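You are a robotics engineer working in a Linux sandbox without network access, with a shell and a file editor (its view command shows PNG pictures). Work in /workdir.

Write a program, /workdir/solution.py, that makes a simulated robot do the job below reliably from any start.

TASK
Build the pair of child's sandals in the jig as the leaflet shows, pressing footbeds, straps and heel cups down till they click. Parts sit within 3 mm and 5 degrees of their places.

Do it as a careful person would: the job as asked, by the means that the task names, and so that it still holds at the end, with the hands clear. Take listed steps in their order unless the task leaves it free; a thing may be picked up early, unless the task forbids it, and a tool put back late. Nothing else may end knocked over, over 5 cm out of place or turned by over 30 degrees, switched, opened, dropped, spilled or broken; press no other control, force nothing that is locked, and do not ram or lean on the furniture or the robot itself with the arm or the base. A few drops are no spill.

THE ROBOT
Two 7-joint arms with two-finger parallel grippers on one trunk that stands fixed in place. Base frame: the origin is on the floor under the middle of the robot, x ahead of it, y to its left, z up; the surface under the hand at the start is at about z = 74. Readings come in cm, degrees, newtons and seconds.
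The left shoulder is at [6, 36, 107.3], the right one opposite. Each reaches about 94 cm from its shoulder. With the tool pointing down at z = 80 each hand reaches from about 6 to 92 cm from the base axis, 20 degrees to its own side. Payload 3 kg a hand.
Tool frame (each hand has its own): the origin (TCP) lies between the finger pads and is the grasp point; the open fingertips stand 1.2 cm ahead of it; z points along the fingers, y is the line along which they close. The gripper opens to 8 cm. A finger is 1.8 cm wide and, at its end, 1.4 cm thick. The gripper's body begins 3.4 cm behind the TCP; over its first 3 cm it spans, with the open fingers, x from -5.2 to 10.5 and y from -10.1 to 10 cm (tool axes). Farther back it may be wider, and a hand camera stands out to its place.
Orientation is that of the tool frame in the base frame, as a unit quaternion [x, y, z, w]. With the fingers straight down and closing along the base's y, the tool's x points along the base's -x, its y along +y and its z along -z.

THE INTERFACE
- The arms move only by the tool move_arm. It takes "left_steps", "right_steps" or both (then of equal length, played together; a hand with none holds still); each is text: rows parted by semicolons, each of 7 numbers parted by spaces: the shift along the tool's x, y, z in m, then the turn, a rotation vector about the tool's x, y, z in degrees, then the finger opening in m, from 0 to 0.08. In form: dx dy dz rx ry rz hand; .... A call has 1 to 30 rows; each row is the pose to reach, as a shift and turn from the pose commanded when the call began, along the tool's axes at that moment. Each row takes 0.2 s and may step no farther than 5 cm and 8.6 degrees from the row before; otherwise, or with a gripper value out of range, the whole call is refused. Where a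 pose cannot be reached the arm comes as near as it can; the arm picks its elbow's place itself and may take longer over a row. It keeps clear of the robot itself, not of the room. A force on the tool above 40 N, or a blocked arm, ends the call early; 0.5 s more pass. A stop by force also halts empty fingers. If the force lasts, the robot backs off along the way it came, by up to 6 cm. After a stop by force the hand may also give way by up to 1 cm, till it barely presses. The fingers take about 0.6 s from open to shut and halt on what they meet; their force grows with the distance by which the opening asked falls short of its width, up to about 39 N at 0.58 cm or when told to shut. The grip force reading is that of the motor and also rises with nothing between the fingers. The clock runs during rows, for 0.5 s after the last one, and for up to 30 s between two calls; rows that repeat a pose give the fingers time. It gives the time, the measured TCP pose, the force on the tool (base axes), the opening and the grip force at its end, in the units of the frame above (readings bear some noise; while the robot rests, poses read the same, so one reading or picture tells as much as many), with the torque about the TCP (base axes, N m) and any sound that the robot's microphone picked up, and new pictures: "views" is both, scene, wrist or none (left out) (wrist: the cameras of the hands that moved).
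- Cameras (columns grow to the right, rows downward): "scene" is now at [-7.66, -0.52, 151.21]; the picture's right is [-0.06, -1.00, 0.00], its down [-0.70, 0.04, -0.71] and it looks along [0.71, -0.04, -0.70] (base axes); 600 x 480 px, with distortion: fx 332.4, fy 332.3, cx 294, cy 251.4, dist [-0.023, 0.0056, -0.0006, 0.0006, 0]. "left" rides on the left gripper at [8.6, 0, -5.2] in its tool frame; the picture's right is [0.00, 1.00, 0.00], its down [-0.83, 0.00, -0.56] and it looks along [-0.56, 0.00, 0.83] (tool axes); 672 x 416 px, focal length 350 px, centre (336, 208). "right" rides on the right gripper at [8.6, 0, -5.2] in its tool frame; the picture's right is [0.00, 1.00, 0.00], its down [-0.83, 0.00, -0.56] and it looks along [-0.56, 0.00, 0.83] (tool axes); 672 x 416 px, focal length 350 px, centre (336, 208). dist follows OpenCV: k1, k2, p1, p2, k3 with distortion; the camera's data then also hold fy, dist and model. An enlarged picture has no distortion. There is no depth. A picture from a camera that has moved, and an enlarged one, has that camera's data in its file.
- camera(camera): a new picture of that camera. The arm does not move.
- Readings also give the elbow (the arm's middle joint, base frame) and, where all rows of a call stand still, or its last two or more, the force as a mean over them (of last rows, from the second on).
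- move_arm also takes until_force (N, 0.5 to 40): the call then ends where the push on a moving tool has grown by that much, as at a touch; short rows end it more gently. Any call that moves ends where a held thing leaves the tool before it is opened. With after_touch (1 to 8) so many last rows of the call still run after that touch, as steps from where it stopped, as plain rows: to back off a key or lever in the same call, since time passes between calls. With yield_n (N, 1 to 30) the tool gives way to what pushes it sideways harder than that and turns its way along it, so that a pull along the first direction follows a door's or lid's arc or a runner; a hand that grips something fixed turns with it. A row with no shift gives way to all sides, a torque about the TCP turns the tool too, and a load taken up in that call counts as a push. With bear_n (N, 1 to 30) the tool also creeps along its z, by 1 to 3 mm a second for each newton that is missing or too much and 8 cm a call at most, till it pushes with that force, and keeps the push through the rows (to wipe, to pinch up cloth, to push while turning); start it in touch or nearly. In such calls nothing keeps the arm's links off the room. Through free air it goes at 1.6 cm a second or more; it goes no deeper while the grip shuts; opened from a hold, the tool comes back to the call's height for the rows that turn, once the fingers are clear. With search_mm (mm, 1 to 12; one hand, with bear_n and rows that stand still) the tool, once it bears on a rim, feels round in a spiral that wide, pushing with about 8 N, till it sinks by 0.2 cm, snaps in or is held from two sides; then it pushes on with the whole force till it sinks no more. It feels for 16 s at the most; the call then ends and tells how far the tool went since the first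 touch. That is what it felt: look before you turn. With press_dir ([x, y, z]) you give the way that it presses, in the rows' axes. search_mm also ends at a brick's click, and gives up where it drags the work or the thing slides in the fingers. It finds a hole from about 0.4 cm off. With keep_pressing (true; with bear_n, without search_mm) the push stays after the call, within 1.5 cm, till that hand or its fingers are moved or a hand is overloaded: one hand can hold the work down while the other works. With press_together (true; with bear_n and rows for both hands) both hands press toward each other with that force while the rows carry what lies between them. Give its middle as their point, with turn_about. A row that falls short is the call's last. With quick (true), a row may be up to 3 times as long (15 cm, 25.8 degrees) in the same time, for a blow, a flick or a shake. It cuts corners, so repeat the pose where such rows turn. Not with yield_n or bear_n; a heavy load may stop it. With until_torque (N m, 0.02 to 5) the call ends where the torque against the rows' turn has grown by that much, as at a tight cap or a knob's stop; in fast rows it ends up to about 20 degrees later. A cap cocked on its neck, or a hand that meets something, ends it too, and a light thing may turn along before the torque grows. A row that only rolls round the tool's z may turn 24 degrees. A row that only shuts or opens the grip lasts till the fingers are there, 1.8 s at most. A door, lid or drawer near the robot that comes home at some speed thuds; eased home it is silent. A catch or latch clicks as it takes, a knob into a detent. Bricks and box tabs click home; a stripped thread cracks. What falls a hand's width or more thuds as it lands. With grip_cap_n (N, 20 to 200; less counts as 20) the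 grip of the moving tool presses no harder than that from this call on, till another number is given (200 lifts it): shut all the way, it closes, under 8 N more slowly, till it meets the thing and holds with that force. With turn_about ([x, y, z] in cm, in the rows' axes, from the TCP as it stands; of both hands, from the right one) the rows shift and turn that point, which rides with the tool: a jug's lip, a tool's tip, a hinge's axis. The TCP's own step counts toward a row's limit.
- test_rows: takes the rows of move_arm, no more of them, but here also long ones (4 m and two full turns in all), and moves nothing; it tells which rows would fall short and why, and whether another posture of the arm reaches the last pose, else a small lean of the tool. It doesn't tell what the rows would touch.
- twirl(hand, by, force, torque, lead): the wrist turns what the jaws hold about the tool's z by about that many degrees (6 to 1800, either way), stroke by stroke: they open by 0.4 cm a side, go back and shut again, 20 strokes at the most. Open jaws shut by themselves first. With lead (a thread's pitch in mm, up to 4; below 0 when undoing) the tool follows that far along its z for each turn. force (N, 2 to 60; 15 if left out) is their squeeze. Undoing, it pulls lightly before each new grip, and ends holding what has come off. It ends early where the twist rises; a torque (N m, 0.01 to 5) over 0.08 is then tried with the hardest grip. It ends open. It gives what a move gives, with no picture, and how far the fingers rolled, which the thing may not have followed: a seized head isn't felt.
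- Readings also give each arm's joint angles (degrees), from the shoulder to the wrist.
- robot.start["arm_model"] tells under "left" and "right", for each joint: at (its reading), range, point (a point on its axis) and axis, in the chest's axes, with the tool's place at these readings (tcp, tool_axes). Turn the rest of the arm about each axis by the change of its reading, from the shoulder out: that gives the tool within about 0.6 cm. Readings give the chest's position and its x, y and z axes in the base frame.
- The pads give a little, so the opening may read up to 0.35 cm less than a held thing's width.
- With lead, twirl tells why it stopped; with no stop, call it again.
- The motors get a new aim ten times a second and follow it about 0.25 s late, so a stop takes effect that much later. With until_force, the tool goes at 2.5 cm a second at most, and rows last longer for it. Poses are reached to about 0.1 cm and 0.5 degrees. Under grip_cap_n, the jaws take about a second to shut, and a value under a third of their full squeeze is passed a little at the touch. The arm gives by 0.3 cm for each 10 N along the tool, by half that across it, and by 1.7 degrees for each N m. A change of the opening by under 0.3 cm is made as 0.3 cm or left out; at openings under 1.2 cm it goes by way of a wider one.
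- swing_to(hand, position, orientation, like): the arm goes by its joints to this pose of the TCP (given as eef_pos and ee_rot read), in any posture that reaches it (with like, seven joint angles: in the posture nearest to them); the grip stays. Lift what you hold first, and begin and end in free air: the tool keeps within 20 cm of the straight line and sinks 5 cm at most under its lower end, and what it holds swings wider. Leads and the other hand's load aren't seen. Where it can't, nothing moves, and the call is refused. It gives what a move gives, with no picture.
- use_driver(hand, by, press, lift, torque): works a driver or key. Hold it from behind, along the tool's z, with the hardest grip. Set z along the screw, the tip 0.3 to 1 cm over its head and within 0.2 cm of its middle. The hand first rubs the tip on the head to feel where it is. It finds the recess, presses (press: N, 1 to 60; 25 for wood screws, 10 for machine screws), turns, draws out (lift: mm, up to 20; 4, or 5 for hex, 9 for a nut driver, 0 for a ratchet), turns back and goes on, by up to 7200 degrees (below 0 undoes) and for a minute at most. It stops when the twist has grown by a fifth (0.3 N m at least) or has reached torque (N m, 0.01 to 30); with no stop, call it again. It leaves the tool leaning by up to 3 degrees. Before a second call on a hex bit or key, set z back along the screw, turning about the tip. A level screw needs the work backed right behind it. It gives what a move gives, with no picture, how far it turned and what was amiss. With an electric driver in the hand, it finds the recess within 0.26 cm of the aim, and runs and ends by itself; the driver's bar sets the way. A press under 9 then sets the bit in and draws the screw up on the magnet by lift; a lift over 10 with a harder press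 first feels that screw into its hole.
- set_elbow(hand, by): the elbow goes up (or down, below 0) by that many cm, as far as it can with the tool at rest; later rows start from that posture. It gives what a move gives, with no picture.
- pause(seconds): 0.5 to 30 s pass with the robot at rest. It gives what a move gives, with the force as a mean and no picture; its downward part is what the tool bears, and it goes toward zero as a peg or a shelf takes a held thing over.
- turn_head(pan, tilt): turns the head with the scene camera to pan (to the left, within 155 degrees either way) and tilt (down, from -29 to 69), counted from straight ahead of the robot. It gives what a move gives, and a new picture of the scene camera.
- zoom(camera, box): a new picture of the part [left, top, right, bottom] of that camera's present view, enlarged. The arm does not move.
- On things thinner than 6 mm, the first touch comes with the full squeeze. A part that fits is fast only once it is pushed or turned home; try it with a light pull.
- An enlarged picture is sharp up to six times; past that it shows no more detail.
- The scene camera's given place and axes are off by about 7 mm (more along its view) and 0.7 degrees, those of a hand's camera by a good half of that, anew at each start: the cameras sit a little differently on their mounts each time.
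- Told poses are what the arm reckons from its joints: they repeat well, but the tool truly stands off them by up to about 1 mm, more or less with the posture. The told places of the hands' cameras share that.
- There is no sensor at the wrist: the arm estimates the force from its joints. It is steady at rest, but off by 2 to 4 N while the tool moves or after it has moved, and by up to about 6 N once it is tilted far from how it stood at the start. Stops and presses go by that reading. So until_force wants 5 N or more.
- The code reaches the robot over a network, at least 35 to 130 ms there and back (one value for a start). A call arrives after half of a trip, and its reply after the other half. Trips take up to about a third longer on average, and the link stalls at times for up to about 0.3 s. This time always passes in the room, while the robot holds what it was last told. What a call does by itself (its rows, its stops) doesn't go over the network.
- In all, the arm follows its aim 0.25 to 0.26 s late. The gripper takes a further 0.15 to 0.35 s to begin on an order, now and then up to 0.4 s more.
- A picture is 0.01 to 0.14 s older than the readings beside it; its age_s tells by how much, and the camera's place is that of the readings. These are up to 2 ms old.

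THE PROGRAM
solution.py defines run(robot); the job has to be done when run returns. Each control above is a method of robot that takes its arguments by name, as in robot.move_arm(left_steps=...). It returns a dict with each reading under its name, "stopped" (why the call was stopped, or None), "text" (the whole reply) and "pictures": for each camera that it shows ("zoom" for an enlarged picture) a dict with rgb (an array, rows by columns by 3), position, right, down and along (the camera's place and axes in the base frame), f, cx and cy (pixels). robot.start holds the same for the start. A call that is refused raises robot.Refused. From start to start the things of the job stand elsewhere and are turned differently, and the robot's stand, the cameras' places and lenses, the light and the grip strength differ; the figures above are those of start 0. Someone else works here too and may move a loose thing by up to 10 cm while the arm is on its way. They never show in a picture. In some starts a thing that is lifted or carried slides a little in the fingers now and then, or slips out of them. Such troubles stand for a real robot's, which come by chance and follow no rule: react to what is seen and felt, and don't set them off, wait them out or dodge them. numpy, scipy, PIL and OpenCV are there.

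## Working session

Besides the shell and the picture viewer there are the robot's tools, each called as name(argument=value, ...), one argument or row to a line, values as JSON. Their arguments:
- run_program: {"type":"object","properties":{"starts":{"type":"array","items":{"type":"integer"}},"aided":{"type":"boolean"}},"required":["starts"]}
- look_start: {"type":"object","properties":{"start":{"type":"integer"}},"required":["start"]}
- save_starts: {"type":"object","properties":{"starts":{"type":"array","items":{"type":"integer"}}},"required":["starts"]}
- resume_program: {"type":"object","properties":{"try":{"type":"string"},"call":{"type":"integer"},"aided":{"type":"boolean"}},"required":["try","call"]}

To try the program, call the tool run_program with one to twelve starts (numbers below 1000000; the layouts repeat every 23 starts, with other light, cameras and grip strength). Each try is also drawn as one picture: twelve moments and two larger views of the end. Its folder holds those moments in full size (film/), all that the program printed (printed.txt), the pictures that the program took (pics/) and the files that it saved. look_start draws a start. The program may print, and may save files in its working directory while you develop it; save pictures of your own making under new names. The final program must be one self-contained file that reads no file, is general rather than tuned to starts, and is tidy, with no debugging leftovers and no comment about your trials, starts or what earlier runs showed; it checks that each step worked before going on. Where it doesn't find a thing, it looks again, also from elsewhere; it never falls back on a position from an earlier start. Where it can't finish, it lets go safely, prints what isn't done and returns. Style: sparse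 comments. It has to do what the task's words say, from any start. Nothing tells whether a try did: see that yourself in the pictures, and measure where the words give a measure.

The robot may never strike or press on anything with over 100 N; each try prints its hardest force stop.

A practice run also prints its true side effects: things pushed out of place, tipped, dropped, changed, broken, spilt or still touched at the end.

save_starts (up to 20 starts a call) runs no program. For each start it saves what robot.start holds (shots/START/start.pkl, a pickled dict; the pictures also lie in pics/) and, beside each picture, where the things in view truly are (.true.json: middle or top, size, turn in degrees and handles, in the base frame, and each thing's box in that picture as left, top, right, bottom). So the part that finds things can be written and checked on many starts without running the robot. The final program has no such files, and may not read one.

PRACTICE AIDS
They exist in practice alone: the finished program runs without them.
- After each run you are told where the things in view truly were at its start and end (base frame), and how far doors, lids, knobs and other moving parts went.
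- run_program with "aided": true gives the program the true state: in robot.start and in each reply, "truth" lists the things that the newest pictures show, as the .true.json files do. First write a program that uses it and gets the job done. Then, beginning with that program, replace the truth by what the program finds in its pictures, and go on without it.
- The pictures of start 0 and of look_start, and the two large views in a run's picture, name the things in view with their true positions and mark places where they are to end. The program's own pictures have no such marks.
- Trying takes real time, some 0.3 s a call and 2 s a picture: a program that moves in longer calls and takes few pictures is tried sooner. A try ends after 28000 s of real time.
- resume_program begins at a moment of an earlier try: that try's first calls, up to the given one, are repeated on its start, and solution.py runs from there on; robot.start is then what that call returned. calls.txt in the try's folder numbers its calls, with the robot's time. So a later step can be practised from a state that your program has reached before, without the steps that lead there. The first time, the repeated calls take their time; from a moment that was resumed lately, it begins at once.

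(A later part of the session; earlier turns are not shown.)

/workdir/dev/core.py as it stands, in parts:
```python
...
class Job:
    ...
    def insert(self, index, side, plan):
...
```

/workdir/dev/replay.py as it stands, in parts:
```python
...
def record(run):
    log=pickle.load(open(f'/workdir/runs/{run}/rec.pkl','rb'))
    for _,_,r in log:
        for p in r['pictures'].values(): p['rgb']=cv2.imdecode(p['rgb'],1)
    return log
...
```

```bash
cd /workdir && sed -n 330,900p dev/core.py
```

```text
    def ground(self, uv, z):
        ray = self.camera[:3, :3] @ [*(uv - self.centre) / self.f, 1]
        return self.camera[:3, 3] + ray * (z - self.camera[2, 3]) / min(ray[2], -0.05)

    def cover(self, pieces, margin=0):
        mask = np.zeros(self.rgb.shape[:2], np.uint8)
        for piece in pieces:
            if apply(self.view, piece)[:, 2].max() > 1:
                fill(mask, self.project(piece))
        return grown(mask, margin) if margin else mask

    def hidden(self, things):
        return self.fingers | self.cover([piece for thing in things for piece in thing.solid], 4)

    def likeness(self, rgb):
        hue = chroma(rgb) - self.cast.astype(np.float32)
        weights = {}
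        for name, pure in COLOURS.items():
            pure = np.float32(pure)
            share = np.clip(hue @ pure / (pure @ pure + 1e-9), 0.62, 1.6)
            weights[name] = np.exp(-((hue - share[..., None] * pure) ** 2).sum(-1) / 0.006) + 1e-30
        total = sum(weights.values())
        weights["white"] *= rgb[..., 1] > 70
        return {name: weight / total for name, weight in weights.items()}

    def mask(self, colour):
        if self.classes is None:
            self.classes = self.likeness(cv2.GaussianBlur(self.rgb, (0, 0), 0.9))
        return (self.classes[colour] > 0.5).astype(np.uint8)

    def edges(self, shape, pose, hidden):
        """Points on the shape's visible edges, with their outward normals in the picture and their kind."""
        canvas = np.zeros(2 * np.array(self.rgb.shape[:2]), np.uint8)
        loops = [(face, FACE) for face in shape.faces] + [(line, LINE) for line in shape.lines]
        for piece in shape.pieces if shape.outlined else ():
            uv = self.project(apply(pose, piece))
            loops.append((piece[cv2.convexHull(uv.astype(np.float32), returnPoints=False)[:, 0]], OUTLINE))
            fill(canvas, 2 * uv + 0.5)
        spacing = np.clip(self.scale(apply(pose, shape.middle)) * 0.1, 1.5, 5)
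        rows = []
        for loop, kind in loops:
            uv = self.project(apply(pose, loop))
            run = np.roll(uv, -1, 0) - uv
            length = norm(run, axis=1) + 1e-9
            marks = np.r_[0, np.cumsum(length)]
            at = np.arange(spacing / 2, marks[-1], max(spacing, marks[-1] / 600))
            i = np.searchsorted(marks, at) - 1
            part = ((at - marks[i]) / length[i])[:, None]
            normal = run[i, ::-1] / length[i, None] * ([1, -1] if kind == OUTLINE else [-1, 1])
            points = loop[i] + (np.roll(loop, -1, 0)[i] - loop[i]) * part
            rows.append(np.c_[points, normal, np.full(len(i), kind)])
        points, normal, kind = np.split(np.vstack(rows), [3, 5], axis=1)
        uv, kind = self.project(apply(pose, points)), kind[:, 0]
        keep = (lookup(hidden, uv + 3 * normal, 1) == 0) & (lookup(hidden, uv - 3 * normal, 1) == 0)
        for out in 1.2, 3.5:
            keep &= (kind != OUTLINE) | (lookup(canvas, 2 * (uv + out * normal) + 0.5) == 0)
        return points[keep], normal[keep], kind[keep]

    def search(self, shape, uv, normal, kind, reach):
        """How far along each normal the edge lies in the picture, and whether there is one."""
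        step = 0.5 if reach < 8 else 1.0
        count = int(reach / step) + 1
        offsets = np.arange(-count - 8, count + 9) * step
        spots = (uv[:, None] + normal[:, None] * offsets[:, None]).astype(np.float32)
        side = (normal[:, None, ::-1] * [1, -1]).astype(np.float32)
        strip = sum(cv2.remap(self.rgb, spots + k * side, None, cv2.INTER_LINEAR,
                              borderMode=cv2.BORDER_REPLICATE) for k in (-1, 0, 1)) / 3
        slope = gaussian_filter1d(strip, 0.8 / step, axis=1, order=1) / step
        like = gaussian_filter1d(self.likeness(strip)[shape.colour], 0.7 / step, axis=1)
        span = int(2 / step)
        gate = np.clip(np.roll(like, span, 1) - np.roll(like, -span, 1), 0, 1)
        score = gate * np.sqrt(norm(slope, axis=2) + (reach > 6) * 3) / 0.6
        if shape.faces:
            score[kind == FACE] = -(slope @ np.float32(shape.tint))[kind == FACE] / 1.5
        if shape.lines:
            ridge = gaussian_filter1d(np.log(strip[..., 0] + 10), 1 / step, axis=1, order=2) / step ** 2
            score[kind == LINE] = ridge[kind == LINE] / 0.02
        score, offsets = score[:, 8:-8], offsets[8:-8]
        best = (score * (1 - 0.3 * abs(offsets) / offsets[-1]))[:, 1:-1].argmax(1) + 1
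        before, peak, after = (score[np.arange(len(best)), best + k] for k in (-1, 0, 1))
        shift = 0.5 * (before - after) / np.minimum(before - 2 * peak + after, -1e-6)
        return offsets[best] + step * np.clip(shift, -1.5, 1.5), (peak > 1) & (abs(shift) < 2)

    def fit(self, shape, pose, spread, hidden=None, pivot=None, reach=0.5):
        """Moves the shape onto its edges; spread is the leeway of its six freedoms in the pivot's axes."""
        hidden = np.zeros_like(self.fingers) if hidden is None else hidden
        pivot = pose if pivot is None else pivot
        local, six, prior = inv(pivot) @ pose, np.zeros(6), np.diag(np.array(spread, float) ** -2)
        scale = self.scale(apply(pose, shape.middle))
        for window in np.geomspace(max(reach * scale, 2.5), 2.5, 5):
            points, normal, kind = self.edges(shape, pivot @ twist(six) @ local, hidden)
            if len(points) < 25:
                return Fit(pose, 0.0, prior)
            points = apply(local, points)

            def across(six):
                return (self.project(apply(pivot @ twist(six), points)) * normal).sum(1)

            offset, found = self.search(shape, self.project(apply(pivot @ twist(six), points)), normal, kind, window)
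            if found.sum() < 15:
                return Fit(pose, 0.0, prior)
            base = across(six)
            slopes = np.stack([across(six + 1e-3 * axis) - base for axis in np.eye(6)], 1) / 1e-3
            change = np.zeros(6)
            for _ in range(8):
                miss = slopes @ change - offset
                noise = max(0.4, 0.012 * scale, 1.5 * np.median(abs(miss[found])))
                weight = found / (noise ** 2 + miss ** 2) * min(1, 120 / found.sum())
                information = slopes.T @ (slopes * weight[:, None]) + prior
                change -= np.linalg.solve(information, slopes.T @ (weight * miss) + prior @ (six + change))
            six = six + change
        good = found & (abs(miss) < max(0.7, 0.035 * scale))
        overlay(self, shape, self.project(apply(pivot @ twist(six), points)), good, good.mean())  #DBG
        return Fit(pivot @ twist(six) @ local, good.mean(), information)

    def match(self, shape, blob, hidden, floor, yaws):
        """The pose on the floor whose silhouette covers most of the blob and least else."""
        rows, cols = np.nonzero(blob)
        spot = self.ground(np.array([cols.mean(), rows.mean()]), floor + shape.middle[2])
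        scale = self.scale(spot)
        shrink = min(1, 32 / (shape.radius * scale))
        half = int(1.25 * shape.radius * scale * shrink) + 4
        votes = cv2.resize(np.float32(blob * 2.0 - 1) * (hidden == 0), None, fx=shrink, fy=shrink,
                           interpolation=cv2.INTER_AREA)
        votes = np.pad(votes, half)
        left, top = int(cols.min() * shrink), int(rows.min() * shrink)
        votes = votes[top:int(rows.max() * shrink) + 2 * half + 2, left:int(cols.max() * shrink) + 2 * half + 2]
        best = (-np.inf, None)
        for yaw in yaws:
            pose = frame(*spot[:2], floor, yaw) @ frame(*-shape.middle[:2])
            inside = np.zeros((2 * half + 1, 2 * half + 1), np.uint8)
            for piece in shape.pieces:
                fill(inside, (self.project(apply(pose, piece)) - self.project(spot)) * shrink + half)
            kernel = np.float32(2 * inside) - grown(inside, 3)
            _, score, _, at = cv2.minMaxLoc(cv2.matchTemplate(votes, kernel / abs(kernel).sum(), cv2.TM_CCORR))
            if score > best[0]:
                shift = self.ground((np.add(at, (left, top)) + 0.5) / shrink - 0.5, spot[2]) - spot
                best = (score, frame(*shift) @ pose)
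        return best

    def detect(self, shapes, hidden, floor):
        """All things of these shapes, which look alike, that stand on the floor."""
        shape = shapes[0]
        mask = self.mask(shape.colour) & (hidden == 0)
        count, labels, stats, middles = cv2.connectedComponentsWithStats(
            cv2.morphologyEx(mask, cv2.MORPH_CLOSE, np.ones((3, 3))))
        yaws = np.arange(0, 360 / len(shape.turns), 15 if shape.radius < 5 else 7.5)
        things = []
        for label in np.argsort(-stats[1:, 4])[:6] + 1:
            spot = self.ground(middles[label], floor)
            area = (self.scale(spot) * shape.radius) ** 2
            if not 0.2 * area < stats[label, 4] < 9 * area or not 40 < spot[0] < 110 or abs(spot[1]) > 70:
                continue
            blob = np.uint8(labels == label)
            for _ in range(2):
                score, pose = self.match(shape, blob, hidden, floor, yaws)
                if score < 0.3:
                    break
                fits = [Thing(s, *self.fit(s, pose, (1, 1, 0.15, 0.2, 0.2, 15), hidden, reach=0.8)[:2]) for s in shapes]
                thing = max(fits, key=lambda t: t.quality)
                if thing.quality > 0.45:
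                    things.append(thing)
                blob[self.cover(thing.solid, 3) > 0] = 0
                if blob.sum() < 0.25 * area:
                    break
        return things


# ---------------------------------------------------------------- free space

class Relief:
    """Height map of the table with the things on it."""
    CELL, CORNER, SIZE = 0.2, np.array([30.0, -75.0]), (750, 500)

    def __init__(self, floor, things):
        heights = np.full(self.SIZE, floor, np.float32)
        for piece in sorted((piece for thing in things for piece in thing.solid), key=lambda p: p[:, 2].max()):
            fill(heights, self.cells(piece), float(piece[:, 2].max()))
        self.maps = {0: heights}

    def cells(self, points):
        return (points[:, :2] - self.CORNER) / self.CELL

    def gap(self, points, margin):
        """How far the points stay above everything within the margin around them."""
        if margin not in self.maps:
            self.maps[margin] = grown(self.maps[0], margin / self.CELL)
        return (points[:, 2] - lookup(self.maps[margin], self.cells(points))).min()


# ---------------------------------------------------------------- moving

class Arm:
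    def __init__(self, robot, side):
        self.robot, self.side, self.name = robot, side, FEET[side]
        self.shoulder = np.array(robot.start["chest position"]) + robot.start["arm_model"][self.name]["point"][0]
        self.mount = np.eye(4)
        self.cast = colour_cast(robot.start["pictures"][self.name]["rgb"])
        self.read(robot.start)
        self.aim, self.moves, self.opening = self.pose, 1, min(self.width, 8.0)
        self.clicks = 0
        self.held = None

    def read(self, reply):
        self.pose = frame(*reply[self.name + "_eef_pos"])
        self.pose[:3, :3] = Rotation.from_quat(reply[self.name + "_ee_rot"]).as_matrix()
        self.force = np.array(reply[self.name + "_force"])
        self.width = reply[self.name + "_width"]

    def roll(self, tool):
        """The spin that the wrist needs, counted from the plane of the arm."""
        out = tool[:2, 3] - self.shoulder[:2]
        bearing = np.degrees(np.arctan2(out[1], out[0]))
        return wrap(self.side * (lean_and_spin(tool)[1] - bearing), -45), bearing

    def stretch(self, tool):
        """The least distance from the shoulder to the wrist."""
        out = tool[:3, 3] - 20.7 * tool[:3, 2] - self.shoulder
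        along = out @ tool[:3, 2]
        return np.hypot(along, np.sqrt(out @ out - along ** 2) - 8.8)

    def strain(self, tool):
        stretch = self.stretch(tool)
        if stretch > 71.2:
            return np.inf
        roll = self.roll(tool)[0]
        if not -207 < roll < 115:
            return np.inf
        return max(0, stretch - 68) ** 2 + (max(0, -185 - roll, roll - 90) / 8) ** 2

    def line(self, start, goal, step=3.0):
        """Eased poses from start to goal, spinning the way that the wrist allows."""
        ends = []
        for tool in start, goal:
            roll, bearing = self.roll(tool)
            ends.append(np.r_[tool[:3, 3], lean_and_spin(tool)[0], self.side * roll + bearing])
        change = ends[1] - ends[0]
        count = int(max(norm(change[:3]) / step, (norm(change[3:6]) + abs(change[6])) / 5.4)) + 1
        shares = np.arange(1, count + 1) / count
        return [twist(at[:6]) @ frame(yaw=at[6]) @ DOWN
                for at in ends[0] + np.outer(shares ** 2 * (3 - 2 * shares), change)]

    def play(self, poses, **options):
        """Runs through the poses; returns why it stopped short, if it did."""
        while poses:
            rows = []
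            for pose in poses[:30]:
                row = untwist(inv(self.aim) @ pose)
                if norm(row[3:]) > 165:
                    break
                rows.append([*row[:3] / 100, *row[3:], self.opening / 100])
            text = "; ".join(" ".join("%.5f" % value for value in row) for row in rows)
            reply = self.robot.move_arm(**{self.name + "_steps": text}, **options)
            self.read(reply)
            self.clicks += "click" in reply["text"]
            if reply["stopped"]:
                self.aim, self.moves = self.pose, 0
                return reply["stopped"]
            self.aim, poses = poses[len(rows) - 1], poses[len(rows):]
        return None

    def settle(self):
        """In free air, lets the readings mend what is known of the commanded pose."""
        self.moves += 1
        miss = untwist(inv(self.aim) @ self.pose)
        if norm(miss[:3]) < 0.6 and norm(miss[3:]) < 2.5:
            self.aim = self.aim @ twist(miss * max(0.15, 1 / self.moves))

    def move(self, *goals, opening=None, step=3.0):
        self.opening = self.opening if opening is None else min(opening, 8.0)
        poses = [self.aim]
        for goal in goals:
            poses += self.line(poses[-1], goal, step)
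        stopped = self.play(poses[1:] + poses[-1:])
        if stopped:
            raise Trouble("the %s hand was stopped: %s" % (self.name, stopped))
        distance, angle = apart(self.pose, goals[-1])
        if distance > 0.6 or angle > 2.5:
            dbg("short", pp(self.pose), pp(goals[-1]))  #DBG
            self.aim, self.moves = self.pose, 0
            raise Trouble("the %s hand fell short" % self.name)
        self.settle()

    def feel(self, goal, force, step=0.25):
        """Goes toward the goal till it is there or meets that force; tells whether it met it."""
        return bool(self.play(self.line(self.aim, goal, step) + [goal], until_force=force))

    def grip(self, opening):
        self.opening = min(opening, 8.0)
        self.play([self.aim] * 3)

    def look(self, points=None):
        """A picture, enlarged round the points if there are any."""
        if points is not None:
            seen = apply(inv(self.pose @ CAMERA @ self.mount), points)
            uv = np.clip([336, 208] + 350 * seen[:, :2] / np.maximum(seen[:, 2:], 1), 0, [672, 416])
            low, high = np.maximum(uv.min(0) - 14, 0), np.minimum(uv.max(0) + 14, [672, 416])
            if (high - low).min() > 40 and ((high - low) / [672, 416]).max() < 0.9:
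                reply = self.robot.zoom(camera=self.name, box=[int(edge) for edge in (*low, *high)])
                return Shot(reply["pictures"]["zoom"], self)
        return Shot(self.robot.camera(camera=self.name)["pictures"][self.name], self)


def around(pose, length, width, top):
    return apply(pose, block((-length, length), (-width, width), (0, top)))


# ---------------------------------------------------------------- the job

Plan = namedtuple("Plan", "cost arm grip width opening source goal")
RESTING = (0.3, 0.3, 0.15, 0.15, 0.15, 2)


class Job:
    def __init__(self, robot):
        self.arms = [Arm(robot, side) for side in FEET]
        self.floor = 74.0
        self.jig = self.leaflet = None
        self.loose, self.placed = [], {}

    # ---- getting about

    def relief(self, without=None):
        things = [self.jig, self.leaflet, *self.loose, *self.placed.values()]
        return Relief(self.floor, [thing for thing in things if thing and thing is not without])

    def use(self, arm):
        for other in self.arms:
            if other is not arm:
                self.park(other)

    def park(self, arm):
        rest = tool_pose((48, 38 * arm.side, self.floor + 26))
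        if norm(arm.pose[:3, 3] - rest[:3, 3]) > 2:
            spin = arm.roll(arm.pose)[0] < -110
            self.travel(arm, rest @ frame(yaw=160 * arm.side * spin))

    def travel(self, arm, goal, opening=None):
        """Up, across and down, by a detour toward the robot where the direct way would go high."""
        relief = self.relief()
        points = np.vstack([finger_points(max(arm.width, opening or 0), 0), BODY])
        if arm.held:
            points = np.vstack([points, arm.held.points[::5]])
        start, routes = arm.aim, []
        for back in 0, 8, 16:
            stops = [start, goal]
            if back:
                stops[1:1] = [frame(-min(back, max(0, end[0, 3] - 52))) @ end for end in stops]
            way = [start] + [pose for a, b in zip(stops, stops[1:]) for pose in arm.line(a, b, 2)]
            ends = [relief.gap(apply(end, points), 1.5) for end in (start, goal)]
            gaps = np.array([relief.gap(apply(pose, points), 1.5) for pose in way])
            if gaps.min() > 1.2:
                routes.append((0.4 * back, stops[1:]))
                break
            cruise = max(pose[2, 3] + 1.8 - gap for pose, gap in zip(way, gaps))
            lifted = [raised(stop, max(0, cruise - stop[2, 3])) for stop in stops]
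            routes.append((0.4 * back + max(0, cruise - min(start[2, 3], goal[2, 3])), lifted + [goal]))
        arm.move(*min(routes, key=lambda route: route[0])[1], opening=opening, step=2.5 if arm.held else 3.2)

    def within_reach(self, arm, tool):
        while arm.stretch(tool) > 69.5:
            back = arm.shoulder - tool[:3, 3]
            tool = frame(*back / norm(back)) @ tool
        return tool

    # ---- finding things

    def overview(self, arm, x, y, yaw=0):
        self.use(arm)
        self.travel(arm, self.within_reach(arm, tool_pose((x, y, self.floor + 26), yaw, 12)), 8)
        return arm.look()

    def find_jig(self):
        for side, x, y in (-1, 56, -5), (1, 56, 10), (-1, 50, -25), (1, 50, 25):
            shot = self.overview(self.arms[side < 0], x, y)
            count, labels, stats, _ = cv2.connectedComponentsWithStats(
                cv2.morphologyEx(shot.mask("wood"), cv2.MORPH_CLOSE, np.ones((5, 5))))
            for label in np.argsort(-stats[1:, 4])[:3] + 1:
                _, pose = shot.match(JIG, np.uint8(labels == label), shot.fingers, self.floor + BOARD, range(-40, 41, 4))
                found = shot.fit(JIG, pose, (1, 1, 0.5, 0.5, 0.5, 5), shot.fingers, reach=1.0)
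                if found.quality > 0.5:
                    self.jig = Thing(JIG, frame(*found.pose[:2, 3], self.floor + BOARD, heading(found.pose)))
                    self.leaflet = self.find_leaflet(shot)
                    dbg("jig", pp(found.pose), found.quality, "leaflet", pp(self.leaflet.pose))  #DBG
                    return
        raise Trouble("the jig was not found")

    def find_leaflet(self, shot):
        """By the straight foot of the white card behind the jig."""
        xs, ys = np.arange(9, 32, 0.25), np.arange(-45, 45, 0.25)
        plane = self.jig.pose @ frame(z=-BOARD)
        grid = shot.project(apply(plane, block(xs, ys, (0,))))
        paper = lookup(shot.mask("white") & (shot.fingers == 0), grid).reshape(len(xs), len(ys)).astype(np.uint8)
        paper = cv2.morphologyEx(cv2.morphologyEx(paper, cv2.MORPH_CLOSE, np.ones((5, 5))), cv2.MORPH_OPEN, np.ones((9, 9)))
        first = paper.argmax(0)
        foot = np.c_[xs[first], ys][first > 0]
        best = (0, None, None)
        for yaw in range(-30, 31) if len(foot) else ():
            turned = apply(frame(yaw=-yaw), level(foot, 0))
            near = abs(turned[:, :1] - turned[:, 0]) < 0.4
            row = near[near.sum(1).argmax()]
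            if row.sum() > best[0]:
                best = (row.sum(), yaw, turned[row])
        count, yaw, points = best
        if count < 60:
            return Thing(LEAFLET, plane @ frame(12.5))
        low, high = np.percentile(points[:, 1], (1, 99))
        dbg("leaflet", count, low, high)  #DBG
        return Thing(LEAFLET, plane @ frame(yaw=yaw) @ frame(points[:, 0].mean() - 0.5, (low + high) / 2))

    def calibrate(self, arm):
        """Finds how the camera sits on its mount, from views of the jig all round."""
        self.use(arm)
        views = []
        for tilt, spin, distance in (10, 0, 30), (0, 0, 21), (12, 90, 25), (12, 180, 21), (28, 180, 27):
            tool = tool_pose((0, 0, 0), heading(self.jig.pose), tilt, -arm.side * spin)
            aimed = apply(tool @ CAMERA, np.array([0, -0.08, 1]) * distance)
            self.travel(arm, self.within_reach(arm, frame(*self.jig.pose[:3, 3] - aimed) @ tool), 8)
            shot = arm.look(self.jig.points)
            found = shot.fit(JIG, self.jig.pose, (2, 2, 2, 2, 2, 3), shot.fingers, reach=1.2)
            found = shot.fit(JIG, found.pose, (2, 2, 2, 2, 2, 3), shot.fingers, reach=0.3)
            dbg("  view", pp(found.pose), found.quality)  #DBG
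            if found.quality > 0.45:
                doubt = inv(found.information) + np.diag([0.03] * 3 + [0.04] * 3) ** 2
                views.append((shot.told, shot.view @ found.pose, np.linalg.cholesky(inv(doubt)).T))
        if len(views) < 3:
            raise Trouble("the %s camera did not see the jig well" % arm.name)

        def misses(x):
            seen = [weight @ untwist(inv(frame(*x[6:])) @ told @ twist(x[:6]) @ jig) for told, jig, weight in views]
            return np.r_[np.concatenate(seen), x[:6] / 0.4, (x[8] - self.floor - BOARD) / 0.15]

        start = np.r_[np.zeros(6), self.jig.pose[:3, 3], heading(self.jig.pose)]
        x = least_squares(misses, start, loss="soft_l1", f_scale=2).x
        arm.mount, self.jig.pose = twist(x[:6]), frame(*x[6:])
        dbg("calibrated", arm.name, x, np.std(misses(x)))  #DBG

    def wanted(self, index):
        return sum((index, side) not in self.placed for side in FEET)

    def lying(self, index):
        return [thing for thing in self.loose if thing.shape in KINDS[index]]

    def observe(self, shot, only=None):
        """Brings the list of loose parts up to date; returns those that this picture shows."""
        hidden = shot.hidden([self.leaflet, *self.placed.values()])
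        seen = []
        for index, shapes in enumerate(KINDS):
            if self.wanted(index) and only in (None, index):
                fresh = sorted(shot.detect(shapes, hidden, self.floor), key=lambda thing: -thing.quality)
                old = self.lying(index)
                keep = []
                for thing in fresh + old:
                    if all(norm(thing.middle - other.middle) > 2 for other in keep):
                        keep.append(thing)
                keep = keep[:self.wanted(index)]
                self.loose = [thing for thing in self.loose if thing not in old] + keep
                seen += [thing for thing in keep if thing in fresh]
        return seen

    def survey(self, indices):
        """Looks over the table, from more and more places till the parts of these steps are found."""
        for side, x, y, yaw in ((1, 54, 25, 0), (-1, 54, -30, 0), (-1, 56, -4, 0), (1, 48, 36, 0), (-1, 48, -45, 0),
                                (1, 66, 28, -35), (-1, 66, -32, 35), (1, 44, 5, 0)):
            if all(len(self.lying(index)) >= self.wanted(index) for index in indices):
                break
            self.observe(self.overview(self.arms[side < 0], x, y, yaw))
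        for t in self.loose: dbg("  ", t.shape.name, t.middle, heading(t.pose), t.quality)  #DBG

    # ---- planning

    def seat(self, index, side):
        step = STEPS[index]
        if step.base is None:
            return self.jig.pose @ frame(0, side * SPACING)
        return self.placed[step.base, side].pose @ step.seat

    @staticmethod
    def grips(step, shape):
        """Ways to hold a part: their cost, the tool's pose on the part and the part's width there."""
        for rank, station in enumerate(step.stations):
            span = shape.points[abs(shape.points[:, 0] - station) < 0.9 + 0.3 * (shape.radius < 5), 1]
            if shape is PAD:
                span = np.array([-1.0, 1.0])
            for tilt, spin in product(range(-40, 41, 5), (0, 180)):
                lift = 0.9 * (np.cos(np.radians(tilt)) + abs(np.sin(np.radians(tilt))))
                place = (station, (span.max() + span.min()) / 2, step.tip + lift)
                yield 0.5 * rank + (tilt / 10) ** 2, tool_pose(place, 0, tilt, spin) @ frame(z=-0.3), np.ptp(span)

    @staticmethod
    def stance(arm, relief, poses, grip, width, opening):
        """The cheapest of these equal poses of a part to hold it at, and its cost."""
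        best = (np.inf, None)
        for pose in poses:
            tool = pose @ grip
            cost = arm.strain(tool)
            if cost < best[0]:
                tips, body = apply(tool, finger_points(opening, width)), apply(tool, BODY)
                if relief.gap(tips, 0.2) > 0.1 and relief.gap(body, 0.8) > 0.4:
                    cost += 3 * (relief.gap(tips, 0.6) < 0.1) + 3 * (relief.gap(body, 2) < 1)
                    best = min(best, (cost + abs(arm.roll(tool)[0] + 60) / 200, pose), key=lambda b: b[0])
        return best

    def plan(self, step, shape, source, goal, relief, arms=None):
        best = Plan(np.inf, *[None] * 6)
        sources, goals = ([pose @ turn for turn in shape.turns] for pose in (source, goal))
        for (cost, grip, width), arm, play in product(self.grips(step, shape), arms or self.arms, (1.4, 0.6)):
            cost += 3 * (play < 1)
            if cost < best.cost:
                first, start = self.stance(arm, relief, sources, grip, width, width + play)
                if cost + first < best.cost:
                    second, end = self.stance(arm, relief, goals, grip, width, width + 0.7)
                    if cost + first + second < best.cost:
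                        best = Plan(cost + first + second, arm, grip, width, width + play, start, end)
        return best

    def stopovers(self, thing, relief):
        """Free places among the parts' first places, best those that both hands reach."""
        spots = []
        for x, y in product(np.arange(50, 82, 2.0), np.arange(-34, 35, 2.0)):
            pose = frame(x, y, self.floor, heading(self.jig.pose))
            if cv2.pointPolygonTest(self.field, (x, y), True) > thing.shape.radius / 2 - 2:
                outline = apply(pose, level(thing.shape.points[::3, :2], 0))
                if relief.gap(outline, 2.4) > -0.1:
                    spots.append((max(arm.stretch(raised(pose, 2) @ DOWN) for arm in self.arms), x, y, pose))
        chosen = []
        for _, _, _, pose in sorted(spots, key=lambda spot: spot[:3]):
            if len(chosen) < 8 and all(apart(pose, other)[0] > 4.5 for other in chosen):
                chosen.append(pose)
        return chosen

    def route(self, index, side, thing):
        """The cheapest way to the seat: its cost, its first leg and whether that leg is the only one."""
        step, goal, relief = STEPS[index], self.seat(index, side), self.relief(thing)
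        direct = self.plan(step, thing.shape, thing.pose, goal, relief)
        best = (direct.cost, direct, True)
        for spot in self.stopovers(thing, relief) if direct.cost > 16 else ():
            first = self.plan(step, thing.shape, thing.pose, spot, relief)
            if first.cost + 10 < best[0]:
                cost = first.cost + 10 + self.plan(step, thing.shape, spot, goal, relief).cost
                if cost < best[0]:
                    best = (cost, first, False)
        return best

    # ---- handling

    def close_look(self, arm, index, thing, tool, opening):
        self.travel(arm, tool, opening)
        seen = [t for t in self.observe(arm.look()) if t.shape in KINDS[index] and norm(t.middle - thing.middle) < 1.5]
        if not seen or seen[0].shape is not thing.shape:
            if thing in self.loose:
                self.loose.remove(thing)
            raise Trouble("the %s is not where it was" % thing.shape.name)
        return seen[0]

    def pick(self, index, thing, plan):
        arm, shape = plan.arm, thing.shape

        def grasp_at(pose):
            if shape is PAD:
                return frame(*pose[:2, 3], self.floor, heading(plan.source)) @ plan.grip
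            pose = min((pose @ turn for turn in shape.turns), key=lambda p: apart(p, plan.source)[1])
            return frame(*pose[:2, 3], self.floor, heading(pose)) @ plan.grip

        self.use(arm)
        thing = self.close_look(arm, index, thing, raised(grasp_at(thing.pose), 10), 8)
        arm.move(raised(grasp_at(thing.pose), max(3, shape.height)), opening=plan.opening)
        shot = arm.look(around(thing.pose, shape.radius, 4, shape.height))
        found = shot.fit(shape, thing.pose, RESTING, shot.fingers)
        dbg("pick", shape.name, arm.name, pp(thing.pose), thing.quality, pp(found.pose), found.quality)  #DBG
        if found.quality < 0.45:
```

```bash
cd /workdir && cat dev/build.py dev/debug.py dev/replay.py dev/t_detect.py dev/mont.py
```

```text
import sys,re
src=open('/workdir/dev/core.py').read()
if 'final' in sys.argv:
    src=''.join(l for l in src.splitlines(True) if not l.rstrip().endswith('#DBG'))
else:
    src+='\n'+open('/workdir/dev/debug.py').read()
    for a in sys.argv[1:]: src+='\n'+open(a).read()
compile(src,'solution.py','exec')
open('/workdir/solution.py','w').write(src)
import os,pickle,time,traceback
_n=[0]
OVER=os.environ.get('OVER','1')=='1'
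def dbg(*a):
    print(*[np.round(x,2).tolist() if isinstance(x,np.ndarray) else round(float(x),2) if isinstance(x,(float,np.floating)) else x for x in a],flush=True)
def pp(T): return np.r_[T[:3,3],Rotation.from_matrix(T[:3,:3]).as_euler('xyz',degrees=True)]
def overlay(shot,shape,uv,good,quality):
    if not OVER: return
    if not hasattr(shot,'_im'): shot._im=shot.rgb.astype('u1').copy(); shot._k=0
    for p,g in zip(uv,good): cv2.circle(shot._im,tuple(int(v) for v in np.round(p*8)),6,(0,255,0) if g else (255,0,0),-1,cv2.LINE_AA,3)
    shot._k+=1
    cv2.putText(shot._im,'%s %.2f'%(shape.name,quality),(4,14+14*shot._k),0,.45,(255,255,0),1,cv2.LINE_AA)
    os.makedirs('dbg',exist_ok=True); cv2.imwrite('dbg/%03d.jpg'%shot._id,shot._im[...,::-1],[1,88])
_init=Shot.__init__
def _i(s,*a,**k): _init(s,*a,**k); s._id=_n[0]
Shot.__init__=_i
class Rec:
    def __init__(s,r): s._r=r; s.start=r.start; s.Refused=r.Refused; s.log=[('start',{},s._slim(r.start))]
    def _slim(s,r):
        r=dict(r); r['pictures']={k:{**p,'rgb':cv2.imencode('.png',p['rgb'])[1]} for k,p in r.get('pictures',{}).items()}; return r
    def __getattr__(s,name):
        def call(**k):
            r=getattr(s._r,name)(**k); _n[0]+=1; s.log.append((name,k,s._slim(r)))
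            extra=[l for l in r['text'].split('\n') if name=='move_arm' and not l.startswith(('left','right','chest','head','clock'))]
            if extra: print('     [%d]'%_n[0],' | '.join(extra)[:200])
            return r
        return call
_run=run
def run(robot):
    rec=Rec(robot); t=time.process_time()
    try: _run(rec)
    finally:
        if OVER and not os.environ.get('REPLAY'): pickle.dump(rec.log,open('rec.pkl','wb'))
        print('cpu %.0f calls %d'%(time.process_time()-t,_n[0]))
"""replay.py RUN : runs the current core.py against a recorded run (as long as the calls match)"""
import sys,os,pickle,cv2
os.environ['REPLAY']='1'
def module():
    g={'__name__':'sol'}; exec(compile(open('/workdir/dev/core.py').read()+'\n'+open('/workdir/dev/debug.py').read(),'/workdir/dev/core.py','exec'),g); return g
def record(run):
    log=pickle.load(open(f'/workdir/runs/{run}/rec.pkl','rb'))
    for _,_,r in log:
        for p in r['pictures'].values(): p['rgb']=cv2.imdecode(p['rgb'],1)
    return log
class End(BaseException): pass
class Fake:
    class Refused(Exception): pass
    def __init__(s,log,stop=10**9): s.log=log; s.i=0; s.start=log[0][2]; s.stop=stop
    def __getattr__(s,name):
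        def call(**k):
            s.i+=1
            if s.i>=min(len(s.log),s.stop) or s.log[s.i][0]!=name: raise End('diverged/ended at %d: %s'%(s.i,name))
            return s.log[s.i][2]
        return call
if __name__=='__main__':
    g=module(); f=Fake(record(sys.argv[1]),int(sys.argv[2]) if len(sys.argv)>2 else 10**9)
    os.system('rm -rf /tmp/rp; mkdir -p /tmp/rp'); os.chdir('/tmp/rp')
    try: g['run'](f)
    except End as e: print(e)
import sys,os,pickle,json,time,types; sys.path.insert(0,'/workdir/dev')
import numpy as np,replay
g=replay.module(); os.system('rm -rf /tmp/rp; mkdir -p /tmp/rp'); os.chdir('/tmp/rp')
names=['outsole','pad','footbed','toe','instep','cup']
for s in map(int,sys.argv[1:]):
    st=pickle.load(open(f'/workdir/shots/{s}/start.pkl','rb'));rb=types.SimpleNamespace(start=st)
    for side,h in((1,'left'),(-1,'right')):
        g['_n'][0]=s*2+(side<0);arm=g['Arm'](rb,side);shot=g['Shot'](st['pictures'][h],arm)
        tr=[o for o in json.load(open(f'/workdir/shots/{s}/pics/000_{h}.true.json'))['things'] if 'box' in o and 'size' in o];t0=time.time();out=[]
        for n,k in zip(names,g['KINDS']):
            T=[o for o in tr if n in o['name']];D=shot.detect(k,shot.fingers,74.)
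            for t in D:
                o=min(T,key=lambda o:np.linalg.norm(t.middle-o['centre']),default=None)
                if o is None or np.linalg.norm(t.middle-o['centre'])>2: out.append('FALSE %s %s %.2f'%(n,t.middle.round(),t.quality));continue
                T.remove(o);dy=(g['heading'](t.pose)-o['yaw']-90+90*(len(t.shape.turns)==2)+180*(len(t.shape.turns)!=2))%(180 if len(t.shape.turns)==2 else 360)-(90 if len(t.shape.turns)==2 else 180)
                out.append('%s %.2f'%(n[:3],t.quality)+(' YAW%d'%dy if abs(dy)>5 and n!='pad' else '')+(' FOOT' if 'foot' in o['name'] and t.shape.name.split()[0] not in o['name'] else ''))
            out+=['MISS %s %s'%(n,o['box']) for o in T if o['box'][3]<318 and min(o['box'])>2 and o['box'][2]<670]
        print(s,h,'%.1fs'%(time.time()-t0),arm.cast.round(2),'; '.join(out))
import sys,os
from PIL import Image,ImageDraw
def mont(files,out,cols=3,size=None):
    ims=[Image.open(f).convert('RGB') for f in files]
    if size: ims=[i.resize((size,int(size*i.height/i.width)),Image.LANCZOS) for i in ims]
    w=max(i.width for i in ims);h=max(i.height for i in ims)
    W=Image.new('RGB',(w*cols,h*((len(ims)+cols-1)//cols)))
    for k,(i,f) in enumerate(zip(ims,files)):
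        ImageDraw.Draw(i).text((3,3),os.path.basename(f),fill=(255,0,0)); W.paste(i,((k%cols)*w,(k//cols)*h))
    W.save(out)
if __name__=='__main__': mont(sys.argv[4:],sys.argv[1],int(sys.argv[2]),int(sys.argv[3]))
```

View /workdir/start0/pics/000_scene.png

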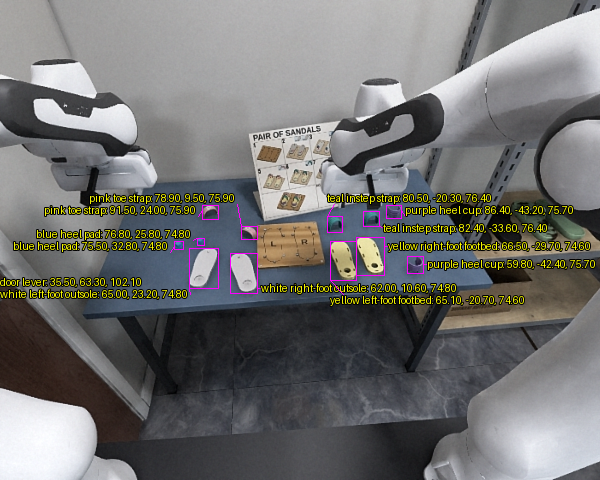

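```bash
cd /workdir && sed -n 898,1030p dev/core.py; python3 dev/build.py; nproc; free -g
```

```text
        found = shot.fit(shape, thing.pose, RESTING, shot.fingers)
        dbg("pick", shape.name, arm.name, pp(thing.pose), thing.quality, pp(found.pose), found.quality)  #DBG
        if found.quality < 0.45:
            raise Trouble("the %s has moved" % shape.name)
        thing.pose = found.pose
        grasp = grasp_at(found.pose)
        arm.move(raised(grasp, max(3, shape.height) - 0.6))
        if arm.feel(grasp, 7, 0.4):
            raise Trouble("the fingers met something beside the %s" % shape.name)
        arm.grip(0)
        dbg("  width", arm.width, plan.width, "err", untwist(inv(grasp) @ arm.pose), arm.force)  #DBG
        if not -0.6 < arm.width - plan.width < 0.3:
            raise Trouble("the fingers did not get the %s" % shape.name)
        self.loose.remove(thing)
        arm.held = Thing(shape, inv(plan.grip))
        arm.move(raised(grasp, 2.5), step=1.0)

    def check_grip(self, arm, shot, reach):
        """Sees how the part sits in the fingers."""
        held = arm.held
        found = shot.fit(held.shape, arm.pose @ held.pose, (0.3, 0.1, 0.3, 1.5, 3, 1.5), None, arm.pose, reach)
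        dbg("  grip", untwist(inv(arm.pose) @ found.pose @ inv(held.pose)), found.quality, arm.width)  #DBG
        if found.quality < 0.4:
            raise Trouble("the %s is not in the fingers as it should be" % held.shape.name)
        held.pose = inv(arm.pose) @ found.pose
        return Thing(held.shape, found.pose)

    def check_base(self, index, side, shot, others=()):
        """Sees where the part lies that takes this step's part."""
        key = (STEPS[index].base, side)
        base = self.placed.get(key, self.jig)
        above = [t for k, t in self.placed.items() if base is self.jig or k[0] > key[0]]
        found = shot.fit(base.shape, base.pose, (0.15, 0.15, 0.1, 0.1, 0.1, 0.5), shot.hidden([*above, *others]), reach=0.3)
        dbg("  base", base.shape.name, untwist(inv(base.pose) @ found.pose), found.quality)  #DBG
        if found.quality > 0.45:
            base.pose = found.pose
        return found.quality > 0.45

    def release(self, arm, width):
        arm.grip(width + 0.7)
        arm.held = None
        arm.move(raised(arm.pose, 1.5), raised(arm.pose, 8), step=1.5)

    def set_down(self, plan):
        arm = plan.arm
        self.travel(arm, raised(plan.goal @ inv(arm.held.pose), 2))
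        self.check_grip(arm, arm.look(apply(arm.pose, arm.held.points)), 0.6)
        tool = plan.goal @ inv(arm.held.pose)
        arm.move(raised(tool, 0.8))
        arm.feel(raised(tool, -0.4), 5, 0.15)
        self.loose.append(Thing(arm.held.shape, plan.goal))
        self.release(arm, plan.width)

    def insert(self, index, side, plan):
        arm, step = plan.arm, STEPS[index]
        turn = inv(self.seat(index, side)) @ plan.goal

        def seated():
            return self.seat(index, side) @ turn @ inv(arm.held.pose)

        def inspect(reach):
            shot = arm.look(np.vstack([apply(arm.pose, arm.held.points), around(self.seat(index, side), 3, 4, 1)]))
            held = self.check_grip(arm, shot, reach)
            self.check_base(index, side, shot, [held])

        self.travel(arm, raised(seated(), step.depth + 2))
        inspect(0.6)
        for attempt in range(4):
            arm.move(raised(seated(), step.depth + 0.8))
            inspect(0.3)
            tool = seated()
            for height in 0.5, 0.2:
                miss = (arm.pose[:2, 3] - tool[:2, 3]) * 0.6 * (height < 0.4)
                aim = frame(*-miss) @ tool
                arm.play([raised(aim, step.depth + height)] * 2)
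                dbg("  at", height, untwist(inv(self.seat(index, side)) @ arm.pose @ arm.held.pose @ inv(turn)), arm.force)  #DBG
            clicks = arm.clicks
            met = arm.feel(raised(aim, -0.6), 8, 0.12)
            left = arm.pose[2, 3] - tool[2, 3]
            dbg("  in", met, untwist(inv(self.seat(index, side)) @ arm.pose @ arm.held.pose @ inv(turn)), arm.force)  #DBG
            if left < step.depth * 0.6:
                if step.clicks and arm.clicks == clicks:
                    met = arm.feel(raised(aim, -1.8), 28, 0.12)
                    dbg("  pressed", met, untwist(inv(self.seat(index, side)) @ arm.pose @ arm.held.pose @ inv(turn)), arm.force)  #DBG
                self.placed[index, side] = Thing(arm.held.shape, self.seat(index, side))
                self.release(arm, plan.width)
                return
        raise Trouble("the %s would not go in" % arm.held.shape.name)

    def verify(self, arm, index, side):
        thing = self.placed[index, side]
        shot = arm.look(around(thing.pose, thing.shape.radius + 1, 4, thing.shape.height))
        self.check_base(index, side, shot)
        found = shot.fit(thing.shape, self.seat(index, side), (0.3, 0.3, 0.3, 2, 2, 2), shot.fingers)
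        dbg("verify", thing.shape.name, side, untwist(inv(self.seat(index, side)) @ found.pose), found.quality)  #DBG
        if found.quality > 0.45 and index in (0, 2):
            thing.pose = frame(*found.pose[:3, 3], heading(found.pose))

    def do_step(self, index):
        while self.wanted(index):
            self.survey([index])
            options = [(self.route(index, side, thing), side, thing) for side in FEET for thing in self.lying(index)
                       if (index, side) not in self.placed and thing.shape is STEPS[index].shapes[side]]
            (cost, plan, direct), side, thing = min(options, key=lambda option: option[0][0])
            dbg("PLAN", thing.shape.name, side, cost, direct, plan.arm.name, pp(plan.grip), plan.opening, [round(o[0][0], 1) for o in options])  #DBG
            self.pick(index, thing, plan)
            if direct:
                self.insert(index, side, plan)
                self.verify(plan.arm, index, side)
            else:
                self.set_down(plan)

    def run(self):
        self.find_jig()
        for arm in self.arms[::-1]:
            self.calibrate(arm)
        self.floor = self.jig.pose[2, 3] - BOARD
        self.survey(range(len(STEPS)))
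        self.field = cv2.convexHull(np.vstack([t.points[:, :2] for t in [self.jig, *self.loose]]).astype(np.float32))
        for index in range(len(STEPS)):
            self.do_step(index)
        for arm in self.arms:
            self.park(arm)


def run(robot):
    Job(robot).run()
2
               total        used        free      shared  buff/cache   available
Mem:               3           0           3           0           0           3
Swap:              0           0           0
```

run_program(
  starts=[12],
)

```text
start 12: the program crashed; ended at 71 s after 38 calls; force stops 0; side effects: sd outsole right is still touched; picture: runs/006_start12/film.png
truly, at the start (base frame, cm): white left-foot outsole middle [68.7, 27.0, 74.8], turned -77.0 degrees; blue heel pad middle [78.0, 41.8, 74.8], turned -98.0 degrees; white right-foot outsole middle [66.1, 17.3, 74.8], turned -84.0 degrees; blue heel pad middle [83.7, 38.7, 74.8], turned -111.0 degrees; yellow left-foot footbed middle [67.4, -17.1, 74.6], turned -86.0 degrees; pink toe strap middle [80.7, 27.9, 75.9], turned -90.0 degrees; teal instep strap middle [83.2, -18.3, 76.4], turned -66.0 degrees; purple heel cup middle [74.0, -38.6, 75.7], turned -84.0 degrees; yellow right-foot footbed middle [66.8, -26.5, 74.6], turned -81.0 degrees; pink toe strap middle [78.3, 16.4, 75.9], turned -83.0 degrees; teal instep strap middle [89.8, -29.3, 76.4], turned -50.0 degrees; purple heel cup middle [82.1, -36.6, 75.7], turned -55.0 degrees; door lever middle [33.5, 65.7, 102.1], turned to -0.0 degrees (shut 0.0, open 40.0)
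truly, at the end (base frame, cm): white left-foot outsole middle [68.7, 27.0, 74.8], turned -77.0 degrees; blue heel pad middle [78.0, 41.8, 74.8], turned -98.0 degrees; white right-foot outsole middle [66.1, 17.4, 74.8], turned -84.0 degrees; blue heel pad middle [83.7, 38.7, 74.8], turned -111.0 degrees; pink toe strap middle [80.7, 27.9, 75.9], turned -90.0 degrees; teal instep strap middle [83.2, -18.3, 76.4], turned -66.0 degrees; purple heel cup middle [74.0, -38.6, 75.7], turned -84.0 degrees; pink toe strap middle [78.3, 16.4, 75.9], turned -83.0 degrees; teal instep strap middle [89.8, -29.3, 76.4], turned -50.0 degrees; purple heel cup middle [82.1, -36.6, 75.7], turned -55.0 degrees; door lever middle [33.5, 65.7, 102.1], turned to -0.0 degrees (shut 0.0, open 40.0); sandal leaflet middle [98.8, 11.4, 87.3], turned -94.0 degrees
truly, parts that move: door lever turns from 0 (shut) to 40 (open) degrees: -0 at the start, -0 to -0 on the way, -0 at the end
 74.9, -0.33, 0.36, 3.63] 0.85
  view [74.73, 0.72, 74.7, -0.09, 0.19, 3.73] 0.75
  view [75.47, 0.57, 75.01, 0.1, -0.62, 3.72] 0.75
  view [75.41, 0.61, 75.15, 0.27, -1.01, 3.76] 0.68
calibrated left [0.22, 0.21, 0.28, -0.49, 0.17, 0.14, 75.02, 0.25, 74.86, 3.63] 2.04
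   left outsole [97.79, -7.35, 74.57] -0.08 0.71
   right outsole [65.67, 17.32, 74.78] 5.41 1.0
   heel pad [77.92, 41.53, 75.01] -1.88 0.87
   heel pad [83.65, 38.34, 74.95] -12.43 0.76
   left footbed [67.31, -17.19, 74.66] 3.71 0.94
   right footbed [66.63, -26.64, 74.8] 9.44 0.94
   toe strap [77.66, 16.2, 76.14] 8.67 0.78
   toe strap [80.57, 27.56, 75.89] -2.81 0.75
   instep strap [83.15, -18.37, 76.43] 24.94 0.81
   instep strap [89.96, -29.4, 76.37] 41.36 0.73
   heel cup [81.75, -36.66, 76.04] 35.78 0.87
   heel cup [73.76, -38.59, 75.96] 5.89 0.84
   left outsole [97.79, -7.35, 74.57] -0.08 0.71
   right outsole [65.67, 17.32, 74.78] 5.41 1.0
   heel pad [77.92, 41.53, 75.01] -1.88 0.87
   heel pad [83.65, 38.34, 74.95] -12.43 0.76
   left footbed [67.31, -17.19, 74.66] 3.71 0.94
   right footbed [66.63, -26.64, 74.8] 9.44 0.94
   toe strap [77.66, 16.2, 76.14] 8.67 0.78
   toe strap [80.57, 27.56, 75.89] -2.81 0.75
   instep strap [83.15, -18.37, 76.43] 24.94 0.81
   instep strap [89.96, -29.4, 76.37] 41.36 0.73
   heel cup [81.75, -36.66, 76.04] 35.78 0.87
   heel cup [73.76, -38.59, 75.96] 5.89 0.84
PLAN right outsole -1 2.39 True right [-3.03, -0.07, 1.49, 180.0, 5.0, 180.0] 6.99 [inf, np.float64(2.4)]
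pick right outsole right [65.99, 17.35, 74.05, -0.03, 0.01, 6.21] 0.98 [65.99, 17.37, 73.99, -0.07, -0.15, 6.22] 0.97
  width 3.83 5.59 err [-0.09, 0.01, -0.07, -0.08, 0.06, -0.09] [0.7, -0.7, 0.3]
cpu 5 calls 38
Traceback (most recent call last):
  File "solution.py", line 1056, in run
    try: _run(rec)
         ~~~~^^^^^
  File "solution.py", line 1024, in run
    Job(robot).run()
    ~~~~~~~~~~~~~~^^
  File "solution.py", line 1018, in run
    self.do_step(index)
    ~~~~~~~~~~~~^^^^^^^
  File "solution.py", line 1003, in do_step
    self.pick(index, thing, plan)
    ~~~~~~~~~^^^^^^^^^^^^^^^^^^^^
  File "solution.py", line 910, in pick
    raise Trouble("the fingers did not get the %s" % shape.name)
<run_path>.Trouble: the fingers did not get the right outsole
```

```bash
cd /workdir && head -30 runs/006_start12/printed.txt; tail -8 runs/006_start12/calls.txt | cut -c1-250; ls runs/006_start12 runs/006_start12/dbg; python3 - <<'E'
import sys; sys.path.insert(0,'dev')
import replay
log=replay.record('006_start12')
print(log[-1][2]['text']); print(log[-1][2].keys())
E
python3 dev/mont.py /tmp/m.png 3 620 runs/006_start12/dbg/*.jpg
```

```text
leaflet 170 -7.96 34.13
jig [75.0, 0.43, 75.09, 0.04, 0.5, 4.36] 0.9 leaflet [89.22, 12.64, 74.0, 0.0, 0.0, -3.64]
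  view [75.03, 0.45, 75.07, -0.04, 0.4, 4.29] 0.76
  view [75.08, 0.47, 75.09, -0.14, 0.06, 4.21] 0.81
  view [74.98, 0.27, 74.91, 0.26, 0.1, 4.36] 0.71
  view [75.08, 0.16, 75.04, -0.11, -0.28, 4.28] 0.75
  view [75.02, 0.16, 75.02, -0.1, -0.66, 4.28] 0.7
calibrated right [-0.14, -0.16, 0.2, -0.12, -0.02, -0.01, 75.12, 0.31, 74.82, 4.28] 1.57
  view [74.52, -0.12, 74.74, -0.03, 0.95, 3.66] 0.74
  view [74.53, -0.07, 74.9, -0.33, 0.36, 3.63] 0.85
  view [74.73, 0.72, 74.7, -0.09, 0.19, 3.73] 0.75
  view [75.47, 0.57, 75.01, 0.1, -0.62, 3.72] 0.75
  view [75.41, 0.61, 75.15, 0.27, -1.01, 3.76] 0.68
calibrated left [0.22, 0.21, 0.28, -0.49, 0.17, 0.14, 75.02, 0.25, 74.86, 3.63] 2.04
   left outsole [97.79, -7.35, 74.57] -0.08 0.71
   right outsole [65.67, 17.32, 74.78] 5.41 1.0
   heel pad [77.92, 41.53, 75.01] -1.88 0.87
   heel pad [83.65, 38.34, 74.95] -12.43 0.76
   left footbed [67.31, -17.19, 74.66] 3.71 0.94
   right footbed [66.63, -26.64, 74.8] 9.44 0.94
   toe strap [77.66, 16.2, 76.14] 8.67 0.78
   toe strap [80.57, 27.56, 75.89] -2.81 0.75
   instep strap [83.15, -18.37, 76.43] 24.94 0.81
   instep strap [89.96, -29.4, 76.37] 41.36 0.73
   heel cup [81.75, -36.66, 76.04] 35.78 0.87
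   heel cup [73.76, -38.59, 75.96] 5.89 0.84
   left outsole [97.79, -7.35, 74.57] -0.08 0.71
   right outsole [65.67, 17.32, 74.78] 5.41 1.0
   heel pad [77.92, 41.53, 75.01] -1.88 0.87
   heel pad [83.65, 38.34, 74.95] -12.43 0.76
31 58.4 s camera
32 63.3 s move_arm
33 63.4 s camera
34 65.7 s move_arm
35 65.8 s zoom
36 66.8 s move_arm
37 69.0 s move_arm
38 71.4 s move_arm
runs/006_start12:
calls.txt
dbg
film
film.png
pics
printed.txt
rec.pkl
solution.py

runs/006_start12/dbg:
003.jpg
005.jpg
007.jpg
009.jpg
011.jpg
013.jpg
016.jpg
018.jpg
020.jpg
022.jpg
024.jpg
027.jpg
031.jpg
033.jpg
035.jpg
clock: 71.4
left_eef_pos: [48.02, 37.97, 100.1]
left_ee_rot: [-0.001, 1.0, 0.001, 0.0]
left_force: [-0.4, -1.1, -0.7]
left_mean force: [-0.61, -1.12, -0.74]
left_moment: [0.04, 0.04, -0.1]
left_width: 7.99
left_finger_force: 0.2
left_joint angles: [-16.8, -16.9, 14.2, 147.6, 5.3, 48.9, -6.7]
left_elbow: [5.09, 33.6, 139.91]
right_eef_pos: [63.07, 17.0, 75.63]
right_ee_rot: [-0.055, 0.998, 0.003, 0.043]
right_force: [0.7, -0.7, 0.3]
right_mean force: [0.76, -0.65, 0.3]
right_moment: [0.09, -0.13, 0.06]
right_width: 3.83
right_finger_force: 31.3
right_joint angles: [-110.6, -77.8, 132.3, 58.5, 52.3, 58.6, 19.0]
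right_elbow: [23.01, -8.1, 108.5]
right joints allow a turn about the tool's z of: [100.0, -240.0]
chest position: [-0.01, -0.0, 107.32]
chest axes: [[1.0, 0.0, 0.0], [0.0, 1.0, 0.0], [0.0, 0.0, 1.0]]
head pan, tilt: [-0.5, 43.6]
dict_keys(['stopped', 'text', 'clock', 'left_eef_pos', 'left_ee_rot', 'left_force', 'left_mean force', 'left_moment', 'left_width', 'left_finger_force', 'left_joint angles', 'left_elbow', 'right_eef_pos', 'right_ee_rot', 'right_force', 'right_mean force', 'right_moment', 'right_width', 'right_finger_force', 'right_joint angles', 'right_elbow', "right joints allow a turn about the tool's z of", 'chest position', 'chest axes', 'head pan, tilt', 'pictures'])
```

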